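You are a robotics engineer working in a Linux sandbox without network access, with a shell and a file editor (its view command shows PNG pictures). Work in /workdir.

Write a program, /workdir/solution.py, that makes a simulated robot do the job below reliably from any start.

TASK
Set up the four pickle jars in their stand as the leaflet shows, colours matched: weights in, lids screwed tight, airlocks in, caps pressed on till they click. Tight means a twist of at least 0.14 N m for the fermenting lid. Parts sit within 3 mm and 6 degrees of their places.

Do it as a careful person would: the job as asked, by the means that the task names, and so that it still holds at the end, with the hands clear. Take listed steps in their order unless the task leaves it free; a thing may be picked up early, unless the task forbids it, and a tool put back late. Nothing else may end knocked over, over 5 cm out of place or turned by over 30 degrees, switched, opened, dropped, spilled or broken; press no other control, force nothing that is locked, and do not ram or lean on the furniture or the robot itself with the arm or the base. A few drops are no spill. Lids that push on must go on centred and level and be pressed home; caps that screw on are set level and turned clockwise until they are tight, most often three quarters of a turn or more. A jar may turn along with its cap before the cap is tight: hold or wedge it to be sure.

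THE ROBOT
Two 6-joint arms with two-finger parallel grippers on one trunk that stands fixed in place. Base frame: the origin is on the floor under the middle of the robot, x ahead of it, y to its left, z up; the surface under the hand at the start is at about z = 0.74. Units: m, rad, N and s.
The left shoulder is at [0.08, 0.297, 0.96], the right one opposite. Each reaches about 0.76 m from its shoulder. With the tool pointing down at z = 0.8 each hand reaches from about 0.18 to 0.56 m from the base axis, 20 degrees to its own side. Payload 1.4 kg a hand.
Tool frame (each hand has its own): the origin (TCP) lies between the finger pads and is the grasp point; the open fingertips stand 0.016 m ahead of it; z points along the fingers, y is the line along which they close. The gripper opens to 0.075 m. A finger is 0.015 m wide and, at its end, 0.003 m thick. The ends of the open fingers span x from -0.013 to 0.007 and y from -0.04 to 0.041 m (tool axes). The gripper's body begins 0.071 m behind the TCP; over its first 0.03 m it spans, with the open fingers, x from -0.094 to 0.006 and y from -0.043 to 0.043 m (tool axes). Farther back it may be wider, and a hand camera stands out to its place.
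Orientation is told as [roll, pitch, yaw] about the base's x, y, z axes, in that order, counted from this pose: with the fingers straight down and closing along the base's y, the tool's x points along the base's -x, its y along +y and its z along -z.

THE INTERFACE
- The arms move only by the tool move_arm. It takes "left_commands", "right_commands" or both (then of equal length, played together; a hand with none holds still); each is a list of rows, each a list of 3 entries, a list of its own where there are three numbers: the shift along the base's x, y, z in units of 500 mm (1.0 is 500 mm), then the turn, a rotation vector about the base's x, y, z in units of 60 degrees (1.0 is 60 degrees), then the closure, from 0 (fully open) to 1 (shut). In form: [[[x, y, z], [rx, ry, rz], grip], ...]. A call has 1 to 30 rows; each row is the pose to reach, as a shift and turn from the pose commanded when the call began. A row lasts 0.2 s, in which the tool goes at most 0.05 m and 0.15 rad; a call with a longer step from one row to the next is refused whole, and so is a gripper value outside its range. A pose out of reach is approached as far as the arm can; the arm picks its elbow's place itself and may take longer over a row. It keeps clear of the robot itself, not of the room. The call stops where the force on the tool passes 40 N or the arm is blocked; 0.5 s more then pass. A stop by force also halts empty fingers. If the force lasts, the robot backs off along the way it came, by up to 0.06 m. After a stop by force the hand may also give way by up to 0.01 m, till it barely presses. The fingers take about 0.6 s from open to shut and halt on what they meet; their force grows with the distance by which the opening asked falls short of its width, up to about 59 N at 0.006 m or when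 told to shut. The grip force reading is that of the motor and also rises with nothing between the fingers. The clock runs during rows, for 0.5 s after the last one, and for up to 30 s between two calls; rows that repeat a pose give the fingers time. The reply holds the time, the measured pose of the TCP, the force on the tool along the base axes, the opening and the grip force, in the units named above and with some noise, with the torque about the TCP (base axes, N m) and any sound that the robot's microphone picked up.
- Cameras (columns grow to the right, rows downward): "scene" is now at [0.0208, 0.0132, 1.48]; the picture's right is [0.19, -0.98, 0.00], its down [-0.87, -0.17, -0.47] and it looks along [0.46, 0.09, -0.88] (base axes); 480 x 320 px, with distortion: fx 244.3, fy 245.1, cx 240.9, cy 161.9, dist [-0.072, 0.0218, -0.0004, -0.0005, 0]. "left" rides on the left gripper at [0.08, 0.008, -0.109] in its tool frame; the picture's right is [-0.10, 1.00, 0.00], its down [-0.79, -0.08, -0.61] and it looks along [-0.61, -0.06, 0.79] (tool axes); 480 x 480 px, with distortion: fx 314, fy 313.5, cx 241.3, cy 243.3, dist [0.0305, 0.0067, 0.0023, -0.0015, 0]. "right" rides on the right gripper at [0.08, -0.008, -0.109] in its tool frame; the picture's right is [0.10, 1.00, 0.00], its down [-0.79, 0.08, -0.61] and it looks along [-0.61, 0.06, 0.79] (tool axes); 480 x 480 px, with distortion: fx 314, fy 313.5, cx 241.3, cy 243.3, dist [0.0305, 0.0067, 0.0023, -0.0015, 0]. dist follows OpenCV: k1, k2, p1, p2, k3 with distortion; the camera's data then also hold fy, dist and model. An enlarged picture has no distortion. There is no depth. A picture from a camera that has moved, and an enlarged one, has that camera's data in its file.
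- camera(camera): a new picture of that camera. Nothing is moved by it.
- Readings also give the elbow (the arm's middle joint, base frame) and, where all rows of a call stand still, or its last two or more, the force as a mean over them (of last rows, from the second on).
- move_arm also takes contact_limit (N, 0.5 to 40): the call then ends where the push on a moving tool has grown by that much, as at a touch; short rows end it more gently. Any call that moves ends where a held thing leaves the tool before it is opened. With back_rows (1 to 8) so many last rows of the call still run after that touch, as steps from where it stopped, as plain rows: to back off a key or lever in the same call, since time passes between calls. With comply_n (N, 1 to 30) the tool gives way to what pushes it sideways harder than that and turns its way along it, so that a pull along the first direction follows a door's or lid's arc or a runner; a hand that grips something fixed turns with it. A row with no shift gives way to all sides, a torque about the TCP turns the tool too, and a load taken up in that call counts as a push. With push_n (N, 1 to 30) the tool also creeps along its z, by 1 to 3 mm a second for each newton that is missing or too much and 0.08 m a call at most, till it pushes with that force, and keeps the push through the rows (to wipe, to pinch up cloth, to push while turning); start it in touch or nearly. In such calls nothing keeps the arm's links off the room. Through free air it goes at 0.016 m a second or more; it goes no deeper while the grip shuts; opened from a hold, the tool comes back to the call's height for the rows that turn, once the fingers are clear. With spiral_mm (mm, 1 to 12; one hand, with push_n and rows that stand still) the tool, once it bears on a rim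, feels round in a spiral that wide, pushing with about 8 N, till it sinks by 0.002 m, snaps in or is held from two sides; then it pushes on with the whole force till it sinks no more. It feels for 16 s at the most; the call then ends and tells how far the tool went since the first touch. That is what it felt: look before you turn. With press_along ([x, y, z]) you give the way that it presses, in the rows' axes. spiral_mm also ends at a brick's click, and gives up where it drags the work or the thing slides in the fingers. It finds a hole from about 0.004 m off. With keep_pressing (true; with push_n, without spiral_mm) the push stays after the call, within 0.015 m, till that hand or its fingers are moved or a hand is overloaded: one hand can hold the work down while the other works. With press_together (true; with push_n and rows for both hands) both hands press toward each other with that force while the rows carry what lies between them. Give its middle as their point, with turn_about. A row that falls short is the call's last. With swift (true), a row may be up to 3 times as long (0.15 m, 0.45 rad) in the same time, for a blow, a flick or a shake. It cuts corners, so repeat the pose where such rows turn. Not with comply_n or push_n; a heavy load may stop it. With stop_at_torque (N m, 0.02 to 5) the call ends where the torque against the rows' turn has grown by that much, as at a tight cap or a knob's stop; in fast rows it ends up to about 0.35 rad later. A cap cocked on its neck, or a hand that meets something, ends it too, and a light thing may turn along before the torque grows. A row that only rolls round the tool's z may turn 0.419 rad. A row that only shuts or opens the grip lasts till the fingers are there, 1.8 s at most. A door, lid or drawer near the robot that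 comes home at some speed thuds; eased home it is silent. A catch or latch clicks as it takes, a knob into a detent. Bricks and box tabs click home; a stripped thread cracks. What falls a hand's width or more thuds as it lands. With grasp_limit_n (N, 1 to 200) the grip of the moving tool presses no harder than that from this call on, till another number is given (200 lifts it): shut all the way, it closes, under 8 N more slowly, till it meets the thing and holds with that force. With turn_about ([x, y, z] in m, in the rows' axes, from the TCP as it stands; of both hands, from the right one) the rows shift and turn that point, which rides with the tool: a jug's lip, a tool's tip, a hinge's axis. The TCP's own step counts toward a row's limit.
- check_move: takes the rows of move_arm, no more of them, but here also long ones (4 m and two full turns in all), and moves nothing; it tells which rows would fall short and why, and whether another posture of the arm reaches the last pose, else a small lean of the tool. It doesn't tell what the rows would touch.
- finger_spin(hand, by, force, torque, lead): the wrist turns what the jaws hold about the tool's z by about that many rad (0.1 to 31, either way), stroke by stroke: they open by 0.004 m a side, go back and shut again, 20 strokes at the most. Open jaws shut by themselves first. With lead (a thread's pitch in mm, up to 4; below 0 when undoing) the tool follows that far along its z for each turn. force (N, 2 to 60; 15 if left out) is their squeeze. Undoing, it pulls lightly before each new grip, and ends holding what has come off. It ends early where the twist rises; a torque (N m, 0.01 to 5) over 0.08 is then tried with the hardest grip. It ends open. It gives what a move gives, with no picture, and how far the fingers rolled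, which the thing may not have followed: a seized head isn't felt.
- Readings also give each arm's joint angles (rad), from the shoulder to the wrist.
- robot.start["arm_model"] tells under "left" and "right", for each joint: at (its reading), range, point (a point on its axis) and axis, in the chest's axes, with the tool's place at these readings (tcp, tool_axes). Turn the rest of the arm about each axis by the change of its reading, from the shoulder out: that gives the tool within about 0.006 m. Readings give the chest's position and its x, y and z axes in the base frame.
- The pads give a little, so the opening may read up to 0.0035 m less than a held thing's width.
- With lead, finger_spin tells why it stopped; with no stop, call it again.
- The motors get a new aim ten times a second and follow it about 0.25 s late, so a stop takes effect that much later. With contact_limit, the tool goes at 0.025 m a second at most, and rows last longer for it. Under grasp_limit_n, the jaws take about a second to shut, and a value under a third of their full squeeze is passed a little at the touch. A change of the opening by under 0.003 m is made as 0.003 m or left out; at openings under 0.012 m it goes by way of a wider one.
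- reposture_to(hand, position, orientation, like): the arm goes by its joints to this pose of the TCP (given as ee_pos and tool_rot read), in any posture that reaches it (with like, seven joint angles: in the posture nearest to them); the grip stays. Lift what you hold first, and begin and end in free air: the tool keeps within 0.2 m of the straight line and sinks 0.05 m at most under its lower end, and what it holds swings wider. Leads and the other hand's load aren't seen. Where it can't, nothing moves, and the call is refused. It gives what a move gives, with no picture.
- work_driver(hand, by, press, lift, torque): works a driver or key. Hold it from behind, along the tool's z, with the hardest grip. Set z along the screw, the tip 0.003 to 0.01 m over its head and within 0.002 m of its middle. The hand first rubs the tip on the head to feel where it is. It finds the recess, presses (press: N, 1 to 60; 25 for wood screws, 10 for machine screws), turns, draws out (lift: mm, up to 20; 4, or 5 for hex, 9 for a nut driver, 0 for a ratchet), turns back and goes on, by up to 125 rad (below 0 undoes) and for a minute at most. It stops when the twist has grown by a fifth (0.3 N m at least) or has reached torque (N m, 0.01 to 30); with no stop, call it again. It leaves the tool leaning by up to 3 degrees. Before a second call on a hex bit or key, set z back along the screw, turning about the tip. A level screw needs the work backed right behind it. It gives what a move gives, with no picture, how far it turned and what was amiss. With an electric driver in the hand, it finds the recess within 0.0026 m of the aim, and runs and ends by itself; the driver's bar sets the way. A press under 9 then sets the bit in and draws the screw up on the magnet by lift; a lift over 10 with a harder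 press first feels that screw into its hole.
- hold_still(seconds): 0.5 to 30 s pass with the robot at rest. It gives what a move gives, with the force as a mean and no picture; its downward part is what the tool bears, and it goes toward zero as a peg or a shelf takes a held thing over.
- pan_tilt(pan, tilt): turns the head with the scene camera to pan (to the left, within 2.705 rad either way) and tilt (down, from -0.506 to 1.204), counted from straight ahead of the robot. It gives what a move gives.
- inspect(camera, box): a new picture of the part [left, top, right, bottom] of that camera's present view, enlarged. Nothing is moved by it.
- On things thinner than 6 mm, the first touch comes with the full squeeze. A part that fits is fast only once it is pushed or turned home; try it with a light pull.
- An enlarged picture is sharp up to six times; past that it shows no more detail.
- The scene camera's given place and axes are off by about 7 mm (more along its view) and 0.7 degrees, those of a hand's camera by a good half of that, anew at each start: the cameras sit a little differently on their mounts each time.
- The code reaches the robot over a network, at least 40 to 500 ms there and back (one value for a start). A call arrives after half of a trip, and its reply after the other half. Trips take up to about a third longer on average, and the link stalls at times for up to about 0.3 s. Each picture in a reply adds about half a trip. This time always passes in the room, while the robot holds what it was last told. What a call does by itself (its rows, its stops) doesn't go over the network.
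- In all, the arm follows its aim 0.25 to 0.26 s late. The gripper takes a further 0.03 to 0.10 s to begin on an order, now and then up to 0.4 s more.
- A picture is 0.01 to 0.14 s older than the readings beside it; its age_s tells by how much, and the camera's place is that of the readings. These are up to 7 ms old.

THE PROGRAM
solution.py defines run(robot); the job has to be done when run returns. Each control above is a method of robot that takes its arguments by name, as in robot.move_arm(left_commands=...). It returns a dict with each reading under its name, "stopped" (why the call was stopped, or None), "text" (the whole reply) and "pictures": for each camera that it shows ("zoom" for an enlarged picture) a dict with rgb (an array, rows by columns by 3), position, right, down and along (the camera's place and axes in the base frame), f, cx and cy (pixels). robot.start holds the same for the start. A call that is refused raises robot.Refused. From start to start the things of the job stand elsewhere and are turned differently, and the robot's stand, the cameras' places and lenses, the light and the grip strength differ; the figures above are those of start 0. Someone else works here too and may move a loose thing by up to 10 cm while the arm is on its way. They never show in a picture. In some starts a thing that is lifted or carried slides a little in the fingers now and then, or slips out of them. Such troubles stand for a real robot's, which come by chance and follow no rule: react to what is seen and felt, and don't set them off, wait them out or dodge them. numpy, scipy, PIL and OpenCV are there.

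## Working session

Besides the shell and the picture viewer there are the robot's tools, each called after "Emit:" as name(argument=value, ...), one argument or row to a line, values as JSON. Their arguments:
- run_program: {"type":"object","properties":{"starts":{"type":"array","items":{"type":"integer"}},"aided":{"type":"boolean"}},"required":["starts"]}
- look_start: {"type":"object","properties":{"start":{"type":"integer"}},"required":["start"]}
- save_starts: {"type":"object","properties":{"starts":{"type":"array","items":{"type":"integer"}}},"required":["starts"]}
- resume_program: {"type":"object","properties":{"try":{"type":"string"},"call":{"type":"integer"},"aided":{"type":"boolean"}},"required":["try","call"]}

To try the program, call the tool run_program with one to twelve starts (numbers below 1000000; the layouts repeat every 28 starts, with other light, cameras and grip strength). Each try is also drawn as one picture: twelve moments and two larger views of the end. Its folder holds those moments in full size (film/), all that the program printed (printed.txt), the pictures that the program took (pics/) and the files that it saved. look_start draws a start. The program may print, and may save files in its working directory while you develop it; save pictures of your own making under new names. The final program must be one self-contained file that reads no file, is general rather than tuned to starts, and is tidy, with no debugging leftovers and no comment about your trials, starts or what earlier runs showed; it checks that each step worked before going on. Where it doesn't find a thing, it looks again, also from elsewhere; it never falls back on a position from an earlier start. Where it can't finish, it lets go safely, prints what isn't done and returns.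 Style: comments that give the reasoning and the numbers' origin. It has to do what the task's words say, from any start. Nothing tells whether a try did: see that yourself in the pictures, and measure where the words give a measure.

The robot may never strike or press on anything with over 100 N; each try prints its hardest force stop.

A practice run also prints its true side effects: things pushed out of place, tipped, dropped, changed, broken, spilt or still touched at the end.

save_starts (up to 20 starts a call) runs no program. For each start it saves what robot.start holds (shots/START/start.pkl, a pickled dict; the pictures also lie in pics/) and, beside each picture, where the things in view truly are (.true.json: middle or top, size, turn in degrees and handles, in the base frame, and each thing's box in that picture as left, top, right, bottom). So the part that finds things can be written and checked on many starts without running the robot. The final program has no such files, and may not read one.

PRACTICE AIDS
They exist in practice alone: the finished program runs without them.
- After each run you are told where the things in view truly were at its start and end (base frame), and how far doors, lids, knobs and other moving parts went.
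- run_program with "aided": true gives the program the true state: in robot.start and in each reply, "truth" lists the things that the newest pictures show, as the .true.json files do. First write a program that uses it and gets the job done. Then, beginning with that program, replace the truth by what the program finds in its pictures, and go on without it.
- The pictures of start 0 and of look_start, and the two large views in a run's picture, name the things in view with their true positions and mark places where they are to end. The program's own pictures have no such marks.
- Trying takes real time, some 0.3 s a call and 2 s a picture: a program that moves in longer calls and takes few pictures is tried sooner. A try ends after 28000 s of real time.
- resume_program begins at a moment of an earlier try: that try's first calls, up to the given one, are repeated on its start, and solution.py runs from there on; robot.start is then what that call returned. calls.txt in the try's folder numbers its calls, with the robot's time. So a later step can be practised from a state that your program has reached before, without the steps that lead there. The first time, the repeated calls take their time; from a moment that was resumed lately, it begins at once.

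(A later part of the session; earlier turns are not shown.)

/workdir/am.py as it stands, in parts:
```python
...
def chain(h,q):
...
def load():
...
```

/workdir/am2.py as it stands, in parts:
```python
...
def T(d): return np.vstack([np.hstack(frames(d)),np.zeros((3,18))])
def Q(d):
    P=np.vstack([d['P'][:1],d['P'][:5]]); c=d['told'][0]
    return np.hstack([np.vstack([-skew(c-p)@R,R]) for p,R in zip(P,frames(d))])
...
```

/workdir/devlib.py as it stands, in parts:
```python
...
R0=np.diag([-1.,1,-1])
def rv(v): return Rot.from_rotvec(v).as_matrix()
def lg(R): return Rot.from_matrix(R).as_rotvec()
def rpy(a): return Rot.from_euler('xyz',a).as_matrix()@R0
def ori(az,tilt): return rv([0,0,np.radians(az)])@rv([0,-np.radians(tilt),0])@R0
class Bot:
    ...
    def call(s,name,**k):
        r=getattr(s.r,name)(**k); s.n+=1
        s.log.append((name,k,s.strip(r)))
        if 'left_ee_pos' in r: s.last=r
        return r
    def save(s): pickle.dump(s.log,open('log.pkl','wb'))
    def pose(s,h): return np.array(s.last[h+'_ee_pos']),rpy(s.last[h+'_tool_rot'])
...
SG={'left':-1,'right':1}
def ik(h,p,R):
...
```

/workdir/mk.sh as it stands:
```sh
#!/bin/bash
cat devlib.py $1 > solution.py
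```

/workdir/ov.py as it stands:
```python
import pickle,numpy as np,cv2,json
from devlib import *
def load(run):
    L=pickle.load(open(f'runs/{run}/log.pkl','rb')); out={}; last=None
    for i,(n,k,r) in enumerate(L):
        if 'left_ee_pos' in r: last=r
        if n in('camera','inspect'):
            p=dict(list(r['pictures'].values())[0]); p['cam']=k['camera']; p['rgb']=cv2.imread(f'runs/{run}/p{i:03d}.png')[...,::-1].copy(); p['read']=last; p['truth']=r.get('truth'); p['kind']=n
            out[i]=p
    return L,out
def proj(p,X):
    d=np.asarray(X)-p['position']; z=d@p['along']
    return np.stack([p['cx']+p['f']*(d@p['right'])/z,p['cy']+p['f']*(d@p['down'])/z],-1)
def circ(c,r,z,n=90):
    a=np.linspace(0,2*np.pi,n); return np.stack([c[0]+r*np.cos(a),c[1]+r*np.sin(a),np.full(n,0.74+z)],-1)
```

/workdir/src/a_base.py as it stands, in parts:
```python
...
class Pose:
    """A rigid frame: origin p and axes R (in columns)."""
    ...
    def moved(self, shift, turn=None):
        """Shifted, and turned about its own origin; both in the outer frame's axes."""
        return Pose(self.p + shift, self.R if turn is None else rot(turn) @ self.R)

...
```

```bash
cd /workdir; cat > am3.py <<'E'
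exec(open('am2.py').read().split('m=[0.003]')[0])
m=[0.003]*3+[0.006]*3
keys=sorted(set((d['run'],d['h']) for d in D))
def fit(feat,sg,show=False):
    R=[];X=[]
    for key in keys:
        S=[d for d in D if (d['run'],d['h'])==key]
        W=1/np.array([0.0004]*3+[0.0015]*3)
        A=np.vstack([feat(d)*W[:,None] for d in S]+[np.diag(1/np.array(sg))]); b=np.r_[np.concatenate([d['e']*W for d in S]),np.zeros(len(sg))]
        x=np.linalg.lstsq(A,b,rcond=None)[0]; X.append(x)
        R+=[d['e']-feat(d)@x for d in S]
    return np.round(np.sqrt((np.array(R)**2).mean(0))*U,2),np.array(X)
b=lambda d:np.c_[d['M'],d['J'],d['J']*d['tau'],T(d)[:,:3]]; sb=m+[0.03]*6+[0.003]*6+[0.01]*3
print('base',fit(b,sb)[0])
for i in range(6):
    print('T',i,fit(lambda d:np.c_[b(d),T(d)[:,3*i:3*i+3]],sb+[0.005]*3)[0],'Q',i,fit(lambda d:np.c_[b(d),Q(d)[:,3*i:3*i+3]],sb+[0.02]*3)[0])
b2=lambda d:np.c_[b(d),Q(d)[:,:3]]; s2=sb+[0.02]*3
for i in range(1,6):
    print('T',i,fit(lambda d:np.c_[b2(d),T(d)[:,3*i:3*i+3]],s2+[0.005]*3)[0],'Q',i,fit(lambda d:np.c_[b2(d),Q(d)[:,3*i:3*i+3]],s2+[0.02]*3)[0])
for i in range(6):
    print('sign',i,fit(lambda d:np.c_[b2(d),d['J'][:,i]*np.sign(d['dq'][i])],s2+[0.01])[0],'gain',fit(lambda d:np.c_[b2(d),d['J'][:,i]*(d['q'][i]-[0,.5,1.5,1,1.57,0][i])],s2+[0.02])[0],'sgtau',fit(lambda d:np.c_[b2(d),d['J'][:,i]*np.tanh(d['tau'][i]/0.05)],s2+[0.01])[0])
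r,X=fit(lambda d:np.c_[b2(d),d['J']*np.sign(d['dq'])],s2+[0.005]*6); print(r)
for k,x in zip(keys,X): print(k,'mount',np.round(x[:6]*U,1),'off',np.round(x[6:12]*57.3,1),'comp',np.round(x[13:17]*57.3,2),'base',np.round(x[18:24]*U,1),'sign',np.round(x[24:]*57.3,2))
E
python3 am3.py
```

```text
base [0.43 0.64 0.71 0.28 0.16 0.15]
T 0 [0.43 0.64 0.71 0.28 0.16 0.15] Q 0 [0.36 0.63 0.41 0.09 0.09 0.14]
T 1 [0.39 0.62 0.69 0.28 0.15 0.15] Q 1 [0.39 0.6  0.7  0.29 0.15 0.14]
T 2 [0.41 0.62 0.69 0.28 0.15 0.15] Q 2 [0.43 0.63 0.68 0.26 0.14 0.14]
T 3 [0.39 0.62 0.7  0.28 0.15 0.15] Q 3 [0.42 0.64 0.7  0.27 0.15 0.13]
T 4 [0.37 0.61 0.69 0.28 0.15 0.15] Q 4 [0.42 0.63 0.7  0.28 0.16 0.15]
T 5 [0.42 0.61 0.63 0.28 0.15 0.15] Q 5 [0.43 0.63 0.71 0.28 0.15 0.15]
T 1 [0.33 0.59 0.39 0.09 0.09 0.14] Q 1 [0.36 0.6  0.39 0.09 0.09 0.14]
T 2 [0.36 0.6  0.4  0.09 0.09 0.14] Q 2 [0.36 0.62 0.4  0.09 0.09 0.13]
T 3 [0.33 0.59 0.4  0.09 0.09 0.14] Q 3 [0.36 0.61 0.41 0.09 0.09 0.13]
T 4 [0.34 0.59 0.4  0.09 0.08 0.14] Q 4 [0.36 0.61 0.4  0.09 0.09 0.14]
T 5 [0.36 0.6  0.39 0.09 0.09 0.14] Q 5 [0.37 0.62 0.4  0.09 0.09 0.13]
sign 0 [0.31 0.44 0.39 0.1  0.09 0.09] gain [0.35 0.59 0.39 0.09 0.09 0.13] sgtau [0.36 0.63 0.41 0.09 0.09 0.14]
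sign 1 [0.36 0.63 0.4  0.09 0.08 0.14] gain [0.36 0.63 0.41 0.09 0.09 0.14] sgtau [0.36 0.63 0.41 0.09 0.09 0.14]
sign 2 [0.35 0.63 0.41 0.09 0.08 0.14] gain [0.36 0.62 0.41 0.09 0.09 0.14] sgtau [0.36 0.63 0.41 0.09 0.09 0.14]
sign 3 [0.36 0.63 0.42 0.09 0.08 0.14] gain [0.36 0.62 0.41 0.09 0.08 0.14] sgtau [0.37 0.63 0.39 0.09 0.07 0.14]
sign 4 [0.37 0.63 0.41 0.08 0.08 0.14] gain [0.36 0.62 0.39 0.07 0.08 0.14] sgtau [0.36 0.62 0.39 0.07 0.08 0.14]
sign 5 [0.36 0.63 0.41 0.1  0.09 0.13] gain [0.36 0.62 0.41 0.1  0.08 0.13] sgtau [0.36 0.63 0.41 0.09 0.09 0.14]
[0.29 0.44 0.39 0.08 0.07 0.08]
('007_start0', 'left') mount [ 2.6  3.   0.6  0.4  0.2 -0.1] off [ 0.4 -0.1 -0.6  2.5  2.7  2. ] comp [0.03 0.17 0.2  0.23] base [11.2 -3.2 -2.5  0.  -0.6 -0.2] sign [-0.13 -0.03 -0.01 -0.03 -0.12 -0.01]
('007_start0', 'right') mount [  2.3  -0.3 -11.1  -0.4  -0.   -0.1] off [ 0.1  0.8  0.2 -3.8  0.4 -0.3] comp [0.03 0.03 0.16 0.13] base [-14.7  -1.    0.6   0.   -1.5   0. ] sign [-0.09 -0.06 -0.05 -0.02 -0.05 -0.05]
('007_start23', 'left') mount [ 0.4 -4.8 -0.2  0.3 -0.1 -0.1] off [-0.6  0.6 -0.1 -1.4 -3.  -0.4] comp [0.03 0.03 0.08 0.19] base [-5.1  2.9  0.9  0.2 -0.8  0.3] sign [-0.12 -0.03 -0.08 -0.09 -0.03 -0.06]
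('007_start23', 'right') mount [ 3.5 -4.7  3.  -0.1  0.  -0.2] off [ 0.   0.4 -0.3  1.6  0.3 -0.4] comp [0.05 0.04 0.48 0.12] base [ 4.9 -1.  -1.8  0.1 -1.   0. ] sign [-0.12 -0.04  0.01 -0.03 -0.08 -0.01]
('007_start9', 'left') mount [-3.1  1.8 -3.7 -0.5 -0.4 -0. ] off [ 0.3  0.2 -0.1  2.6  0.2 -2.3] comp [0.04 0.07 0.38 0.07] base [13.1  0.1 -4.5  0.1 -1.1 -0.1] sign [-0.12 -0.06 -0.01 -0.02 -0.07 -0.02]
('007_start9', 'right') mount [ 0.5  0.9  0.7  0.1 -0.4 -0.2] off [0.2 0.6 0.1 3.8 0.9 1.1] comp [0.06 0.06 0.51 0.23] base [18.   0.4 -1.9  0.6 -1.3  0.1] sign [-0.09  0.01  0.05 -0.02 -0.11 -0.04]
```

```bash
cd /workdir
cat > fr.py <<'E'
from am import *
from devlib import ik,rpy
for run in ['007_start0','007_start9','007_start23']:
    L=pickle.load(open(f'runs/{run}/log.pkl','rb'))
    for h in ('left','right'):
        c=Pose(L[0][2][h+'_ee_pos'],rpy(L[0][2][h+'_tool_rot'])); qp=ik(h,c.p,c.R); rows=[]
        for n,k,r in L[1:]:
            if h+'_commands' in k:
                row=k[h+'_commands'][-1]; c=c.moved(np.array(row[0])*0.5,np.array(row[1])*np.pi/3)
                if any('reach' in x for x in r): print('short')
                qc=ik(h,c.p,c.R); q=np.delete(r[h+'_joint angles'],2)
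                if qc is None: continue
                rows.append(np.r_[qc-q,q-qp,chain(h,q)[3],len(k[h+'_commands'])]); qp=q
        rows=np.array(rows); print(run,h)
        for j in range(6):
            m=np.abs(rows[:,6+j])>0.05
            A=np.c_[np.ones(m.sum()),np.sign(rows[m,6+j]),rows[m,12+j],np.sign(rows[m,6+j])*np.abs(rows[m,12+j])]; x=np.linalg.lstsq(A.T@A+np.diag([0,0,.05,.05]),A.T@rows[m,j],rcond=None)[0]
            print('   j',j,np.round(x*1e3,1),'res',np.round(np.std(rows[m,j]-A@x)*1e3,1),'tau',np.round(rows[:,12+j].mean(),2), np.round(rows[m,j]*np.sign(rows[m,6+j])*1e3).astype(int) if h=='left' and run=='007_start0' else '')
E
python3 fr.py
```

```text
007_start0 left
   j 0 [-2.1  0.5  0.   0. ] res 4.9 tau 0.0 [  1  -2   2  -5   4 -13   2   4   1   0   4   6   8]
   j 1 [-8.7 11.6  1.4 -0.7] res 6.4 tau 7.15 [  6   2   9  16   9   9  11   8  13   9   9 -11   9  11  21  -1]
   j 2 [21.2  3.9 -4.5  0.6] res 5.6 tau 5.05 [ 5  0  5 17  7  2  6  7 13  6  6 -1  9 -1  5 13  1 17 18]
   j 3 [-0.7  2.8  5.2  4.9] res 5.3 tau 0.31 [  2   4   2   5   2   0 -11  -2   6  14   5   8   8   8]
   j 4 [-0.3  5.1 -6.6  7.1] res 1.9 tau 0.02 [ 4  9  9  4  2  9  3  7  9  4  7  5  5 10  4]
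   j 5 [-0.9  3.7  0.1  0. ] res 4.4 tau -0.0 [  1  10   4   9   2 -10   6   6   9   7   5   3   1   4   4   4  -2]
007_start0 right
   j 0 [0.1 2.7 0.  0. ] res 2.0 tau 0.0 
   j 1 [12.   0.  -1.6  1.8] res 5.5 tau 7.2 
   j 2 [ 43.4 -16.4  -9.6   4.7] res 6.4 tau 5.11 
   j 3 [ 3.2  3.5  5.2 -1.6] res 4.1 tau 0.33 
   j 4 [-0.8  3.6  9.7 13.7] res 4.3 tau 0.01 
   j 5 [ 1.5  5.3 -0.1  0.1] res 2.7 tau -0.0 
007_start9 left
   j 0 [-1.6  2.8  0.   0. ] res 3.4 tau 0.0 
   j 1 [-15.   26.4   2.4  -2.5] res 4.6 tau 8.15 
   j 2 [-12.3   1.5   1.4   0.5] res 8.3 tau 5.03 
   j 3 [ 9.2 -3.8 -4.8 23.3] res 7.5 tau 0.23 
   j 4 [-0.3  4.6 -4.7  3.8] res 2.3 tau 0.02 
   j 5 [-1.1  2.8 -0.1 -0. ] res 3.6 tau -0.0 
007_start9 right
   j 0 [-1.7  1.9  0.   0. ] res 4.5 tau 0.0 
   j 1 [-3.3  2.   0.7  0.9] res 8.4 tau 7.9 
   j 2 [10.3  5.7 -3.2  0.4] res 6.9 tau 5.08 
   j 3 [-0.1  3.9  6.5  7.2] res 4.7 tau 0.29 
   j 4 [ -0.2   3.4 -12.6   4.3] res 4.0 tau 0.01 
   j 5 [-2.5  7.   0.1  0. ] res 4.5 tau -0.0 
007_start23 left
   j 0 [0.  2.4 0.  0. ] res 3.1 tau 0.0 
   j 1 [-6.8 24.4  1.8 -2.2] res 8.9 tau 8.41 
   j 2 [-154.8 -240.1   28.2   47.1] res 9.6 tau 5.13 
   j 3 [ 17.7 -16.6 -27.   32. ] res 7.6 tau 0.33 
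   j 4 [ 0.6  5.5 -4.8  4.5] res 3.4 tau 0.03 
   j 5 [ 0.6  5.7 -0.1  0.1] res 2.9 tau 0.0 
007_start23 right
   j 0 [-2.8  3.3  0.   0. ] res 5.6 tau 0.0 
   j 1 [ 3.3 -0.9  0.1  1.3] res 6.0 tau 7.29 
   j 2 [  3.2 -62.4  -1.6  13.4] res 7.7 tau 5.07 
   j 3 [  3.1  -3.  -12.1   6.3] res 6.4 tau 0.31 
   j 4 [-1.6  6.1 -0.6  1.9] res 2.9 tau -0.01 
   j 5 [-0.9  3.9 -0.1  0.1] res 6.0 tau 0.0 
```

```bash
cd /workdir; cat >> devlib.py <<'E'
def fk(h,q):
    s=SG[h]; R1=rv([0,0,s*q[0]]); R2=R1@rv([0,q[1],0]); R3=R2@rv([0,q[2]-np.pi/2,0]); R4=R3@rv([0,q[3]-np.pi/2,0]); R6=R4@rv([-s*(q[4]-np.pi/2),0,0])@rv([0,0,-s*q[5]])
    p=np.array([0.06,-0.3*s,0.96])+R1@[0.02,0,0]+R2@[0,0,0.264]+R3@[0.245,0,0.06]+R4@[0,0,-0.074]+R6@[-0.044,0,-0.1663]
    return p,R6@R0
E
cat > e3.py <<'E'
def run(robot):
    b=Bot(robot)
    try: main(b)
    finally: b.save()
def main(b):
    h='left'
    cp,cR=b.pose(h)
    def cmd(poses,**k):
        nonlocal cp,cR
        rows=[[list((p-cp)/0.5),list(lg(R@cR.T)/(np.pi/3)),1.0] for p,R in poses]
        r=b.call('move_arm',left_commands=rows,**k); cp,cR=poses[-1]
        return r
    def line(p,R,n):
        return [(cp+(p-cp)*(i+1)/n,rv(lg(R@cR.T)*(i+1)/n)@cR) for i in range(n)]
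    out=[]
    for P,R in [([0.35,0.3,0.9],ori(0,0)),([0.58,0.2,0.91],ori(-10,35))]:
        cmd(line(np.array(P),R,14)); q0=ik(h,np.array(P),R)
        seq=list(np.arange(0,8)*4)+list(28-np.arange(1,14)*4)+[-24,-24,0,20,20,-20,20,18,16,40,42,44]
        for d in seq:
            q=q0+d*1e-3
            r=cmd([fk(h,q)])
            qm=ik(h,*b.pose(h)); out.append(np.r_[d,(qm-q0)*1e3])
    np.save('out.npy',np.array(out))
E
./mk.sh e3.py
```

```text
(no output)
```

Emit:
run_program(
  starts=[0,28],
)

```text
start 0: the program ran to its end; ended at 59 s after 68 calls; force stops 0; side effects: none; picture: runs/008_start0/film.png
truly, at the start (base frame, m): pickle stand middle [0.457, 0.097, 0.753], turned -93.0 degrees; fermenting cabbage jar middle [0.578, 0.101, 0.787], turned 97.0 degrees; pickling weight middle [0.427, 0.581, 0.751], turned -12.0 degrees; airlock middle [0.634, 0.442, 0.777], turned -34.0 degrees; fermenting radish jar middle [0.466, 0.429, 0.787], turned 147.0 degrees; pickling weight middle [0.3, 0.497, 0.751], turned -15.0 degrees; airlock middle [0.293, 0.286, 0.777], turned 55.0 degrees; fermenting carrot jar middle [0.37, -0.168, 0.787], turned -26.0 degrees; pickling weight middle [0.471, 0.353, 0.751], turned 93.0 degrees; airlock middle [0.608, 0.209, 0.777], turned -47.0 degrees; fermenting beetroot jar middle [0.622, 0.617, 0.787], turned 7.0 degrees; pickling weight middle [0.304, 0.39, 0.751], turned 87.0 degrees; airlock middle [0.484, 0.505, 0.777], turned 123.0 degrees; fermenting lid middle [0.324, 0.081, 0.753], turned -102.0 degrees; airlock cap middle [0.254, -0.192, 0.746], turned -57.0 degrees; fermenting lid middle [0.589, -0.058, 0.753], turned 152.0 degrees
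truly, at the end (base frame, m): pickle stand middle [0.457, 0.097, 0.753], turned -93.0 degrees; fermenting cabbage jar middle [0.578, 0.101, 0.787], turned 97.0 degrees; pickling weight middle [0.427, 0.581, 0.751], turned -12.0 degrees; airlock middle [0.634, 0.442, 0.777], turned -34.0 degrees; fermenting radish jar middle [0.466, 0.429, 0.787], turned 147.0 degrees; pickling weight middle [0.3, 0.497, 0.751], turned -15.0 degrees; airlock middle [0.293, 0.286, 0.777], turned 55.0 degrees; fermenting carrot jar middle [0.37, -0.168, 0.787], turned -26.0 degrees; pickling weight middle [0.471, 0.353, 0.751], turned 93.0 degrees; airlock middle [0.608, 0.209, 0.777], turned -47.0 degrees; fermenting beetroot jar middle [0.622, 0.617, 0.787], turned 7.0 degrees; pickling weight middle [0.304, 0.39, 0.751], turned 87.0 degrees; airlock middle [0.484, 0.505, 0.777], turned 123.0 degrees; fermenting lid middle [0.324, 0.081, 0.753], turned -102.0 degrees; airlock cap middle [0.254, -0.192, 0.746], turned -57.0 degrees; fermenting lid middle [0.589, -0.058, 0.753], turned 152.0 degrees

start 28: the program ran to its end; ended at 61 s after 68 calls; force stops 0; side effects: none; picture: runs/008_start28/film.png
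truly, at the start (base frame, m): pickle stand middle [0.457, 0.097, 0.753], turned -93.0 degrees; fermenting cabbage jar middle [0.578, 0.101, 0.787], turned 97.0 degrees; pickling weight middle [0.427, 0.581, 0.751], turned -12.0 degrees; airlock middle [0.634, 0.442, 0.777], turned -34.0 degrees; fermenting radish jar middle [0.466, 0.429, 0.787], turned 147.0 degrees; pickling weight middle [0.3, 0.497, 0.751], turned -15.0 degrees; airlock middle [0.293, 0.286, 0.777], turned 55.0 degrees; fermenting carrot jar middle [0.37, -0.168, 0.787], turned -26.0 degrees; pickling weight middle [0.471, 0.353, 0.751], turned 93.0 degrees; airlock middle [0.608, 0.209, 0.777], turned -47.0 degrees; fermenting beetroot jar middle [0.622, 0.617, 0.787], turned 7.0 degrees; pickling weight middle [0.304, 0.39, 0.751], turned 87.0 degrees; airlock middle [0.484, 0.505, 0.777], turned 123.0 degrees; fermenting lid middle [0.324, 0.081, 0.753], turned -102.0 degrees; airlock cap middle [0.254, -0.192, 0.746], turned -57.0 degrees; fermenting lid middle [0.589, -0.058, 0.753], turned 152.0 degrees
truly, at the end (base frame, m): pickle stand middle [0.457, 0.097, 0.753], turned -93.0 degrees; fermenting cabbage jar middle [0.578, 0.101, 0.787], turned 97.0 degrees; pickling weight middle [0.427, 0.581, 0.751], turned -12.0 degrees; airlock middle [0.634, 0.442, 0.777], turned -34.0 degrees; fermenting radish jar middle [0.466, 0.429, 0.787], turned 147.0 degrees; pickling weight middle [0.3, 0.497, 0.751], turned -15.0 degrees; airlock middle [0.293, 0.286, 0.777], turned 55.0 degrees; fermenting carrot jar middle [0.37, -0.168, 0.787], turned -26.0 degrees; pickling weight middle [0.471, 0.353, 0.751], turned 93.0 degrees; airlock middle [0.608, 0.209, 0.777], turned -47.0 degrees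; fermenting beetroot jar middle [0.622, 0.617, 0.787], turned 7.0 degrees; pickling weight middle [0.304, 0.39, 0.751], turned 87.0 degrees; airlock middle [0.484, 0.505, 0.777], turned 123.0 degrees; fermenting lid middle [0.324, 0.081, 0.753], turned -102.0 degrees; airlock cap middle [0.254, -0.192, 0.746], turned -57.0 degrees; fermenting lid middle [0.589, -0.058, 0.753], turned 152.0 degrees
```

```bash
cd /workdir; python3 -c "
import numpy as np
np.set_printoptions(precision=1,suppress=True,linewidth=250)
a=np.load('runs/008_start0/out.npy');b=np.load('runs/008_start28/out.npy');n=len(a)//2
for i in range(n): print('%4d'%a[i,0],*[' '.join('%4.0f'%v for v in x[1:]-x[0])+' |' for x in (a[i],a[i+n],b[i],b[i+n])])
"
```

```text
   0    6   -6  -10    7    4    4 |   -4   -9    4    9    4    5 |    5   -9   -8    7    5   10 |   -1  -11    9    0    4    2 |
   4    2   -6   -6    3    1   -2 |   -5  -12    0    2   -1    0 |    3  -11   -2    1    3    1 |   -3  -15    6   -8   -2    1 |
   8    0   -6   -4   -3   -1   -5 |   -4  -13    1   -3   -2   -2 |    1   -4   -8    2    1   -1 |   -4  -10    1   -2   -4   -1 |
  12   -2   -7   -4   -6   -3   -3 |   -6  -15    0   -5   -7   -4 |   -1   -9   -3   -3   -3   -4 |   -4  -13    2  -11   -8   -6 |
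  16   -2   -9   -3   -7   -0   -4 |   -3  -10    5   -3   -5   -8 |   -4  -10   -1   -5   -7   -7 |   -2  -13    4   -6   -2   -1 |
  20   -6   -6   -7   -5   -6   -8 |   -6  -10   -3   -1   -7   -4 |   -1   -6   -3   -4   -5   -5 |   -4  -13    1   -8   -6   -5 |
  24   -3   -4  -10   -4   -6   -5 |   -3  -11   -4   -5   -4   -4 |    2   -9   -4   -5   -2   -3 |   -3  -12   -1   -6   -3    1 |
  28   -1   -6   -5   -3   -5   -3 |   -5   -8   -0    0   -6   -6 |   -4  -10   -1   -5   -7   -2 |   -4  -13    4   -7   -7   -3 |
  24   -0   -1   -2   -0   -2   -2 |   -2   -4    4   -1   -2   -2 |   -2   -6    4   -6   -4    2 |   -2   -7    6    2   -3    2 |
  20    3    3    2    3    1    3 |    1   -2    6   -0    3    3 |    1   -3    4   -2    1    6 |    2   -3   -3    9    2    6 |
  16    4    7    5    4    2    4 |    1    3    7    2    2   -2 |    3    2    7    3    2    6 |    2    1   -1    6   -3    1 |
  12    8    8    8    4    6    8 |    2    6    8    2    5    1 |    4    5    4    1    3    9 |    4    4    6   -6    2    5 |
   8    4   12    5    6    3    4 |    3   10    5    6    0    0 |    7   10    5    6    7   12 |    4    7    3   -2    5    7 |
   4    1   10    8   -1    3    1 |    3   15    5    7   -1    1 |    5   13    4    3    5    2 |    3   12    5    3    3    2 |
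   0    6   14    2    7    7    6 |    5   16    8    4    3    3 |    2   13    5    5    2   -2 |    3   13    7    1    4    6 |
  -4    3   11    5    3    4    3 |    3   17    6    5    2    6 |    3   15    3    1    0    1 |    5   17    4    4    8    2 |
  -8    1   13    5    5    1    3 |    6   14    2    2    3    5 |    5   15    3    4    4    5 |    4   18   -4    8    6    5 |
 -12    4   12    7    1    6    7 |    5   14    9    1    4    5 |    3   10    5    0    3    5 |    4   18   -3    5    2    3 |
 -16    2   15    3    5    2    5 |    5   15    7    2    4    8 |    6   11    7    3    7    8 |    4   19   -0    7    3    7 |
 -20    6   16   -1    8    7    3 |    6   13   11    2    7    2 |    4    8   10   -2    3    8 |    5   17    4    8    4    1 |
 -24    4    8    2    0    4    2 |    5   15    9    4    8    4 |    3   11    8    2    7    8 |    3   16   10    2    5    4 |
 -24    4    7    2    0    4    2 |    5   15    8    5    8    4 |    3   11    8    2    7    8 |    3   16    8    3    5    4 |
 -24    4    7    2    0    4    2 |    5   15    8    4    8    4 |    3   11    7    3    7    8 |    3   16    8    4    5    4 |
   0   -5  -15    1   -9   -5   -0 |   -5   -9  -11   -5   -1   -5 |   -8  -12   -6   -5   -7   -6 |   -5   -6   -2   -8   -4   -5 |
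  20   -4  -13    2   -9   -9   -4 |   -3   -9   -5   -6   -4   -2 |   -6   -7   -6   -3   -7   -3 |   -3  -18    8  -15  -11   -4 |
  20   -5  -14    4   -9   -9   -5 |   -3   -9   -3   -7   -5   -4 |   -5   -7   -5   -3   -5   -4 |   -3  -18   10  -16  -10   -4 |
 -20    5   13   11    2    7    5 |    4   21   11    9    1    2 |    3   13    9    1    2    3 |    7   15   16    6    7    8 |
  20   -6   -4  -12   -1   -5   -6 |   -6  -17    6  -16   -5   -4 |   -2  -13   -4   -9   -4   -0 |   -2  -20    1  -12   -3    0 |
  18   -3   -4   -5   -3   -3   -3 |   -4  -14   13   -6   -3   -1 |    1   -7   -3   -2   -1    3 |   -1  -16    5   -6   -2    2 |
  16   -2   -1   -3    1   -3   -2 |   -3  -12   15   -6   -2    0 |    0   -4   -2    1   -1    2 |   -0  -12    6    1   -2    3 |
  40   -4   -9   -6   -8   -4   -2 |   -3  -14    1   -7   -3   -4 |   -4  -11   -4   -9   -6   -1 |   -6  -14    5   -7   -8   -4 |
  42   -6   -5   -8   -3   -6   -4 |   -4  -17    2   -9   -6   -5 |   -5   -8   -4   -3   -7   -2 |   -5  -16    6   -8  -10   -6 |
  44   -7   -7   -6   -4   -9   -4 |   -3  -10    0    3   -7   -5 |   -7   -9   -5   -5  -11   -3 |   -4  -12    3   -3   -7   -2 |
```

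```bash
cd /workdir; ls; wc -l src/*.py *.py
```

```text
am.py
am2.py
am3.py
ba.py
devlib.py
dv.py
e1.py
e2.py
e3.py
fr.py
kin.py
mk.sh
mont.py
ov.py
pics
rect.py
runs
shots
solution.py
src
start0
t1.py
tmp
   73 src/a_base.py
  155 src/b_shapes.py
  165 src/c_vision.py
   41 am.py
   27 am2.py
   23 am3.py
  131 ba.py
   61 devlib.py
   32 dv.py
   29 e1.py
   43 e2.py
   23 e3.py
   18 fr.py
   19 kin.py
   14 mont.py
   15 ov.py
   21 rect.py
   84 solution.py
   18 t1.py
  992 total
```

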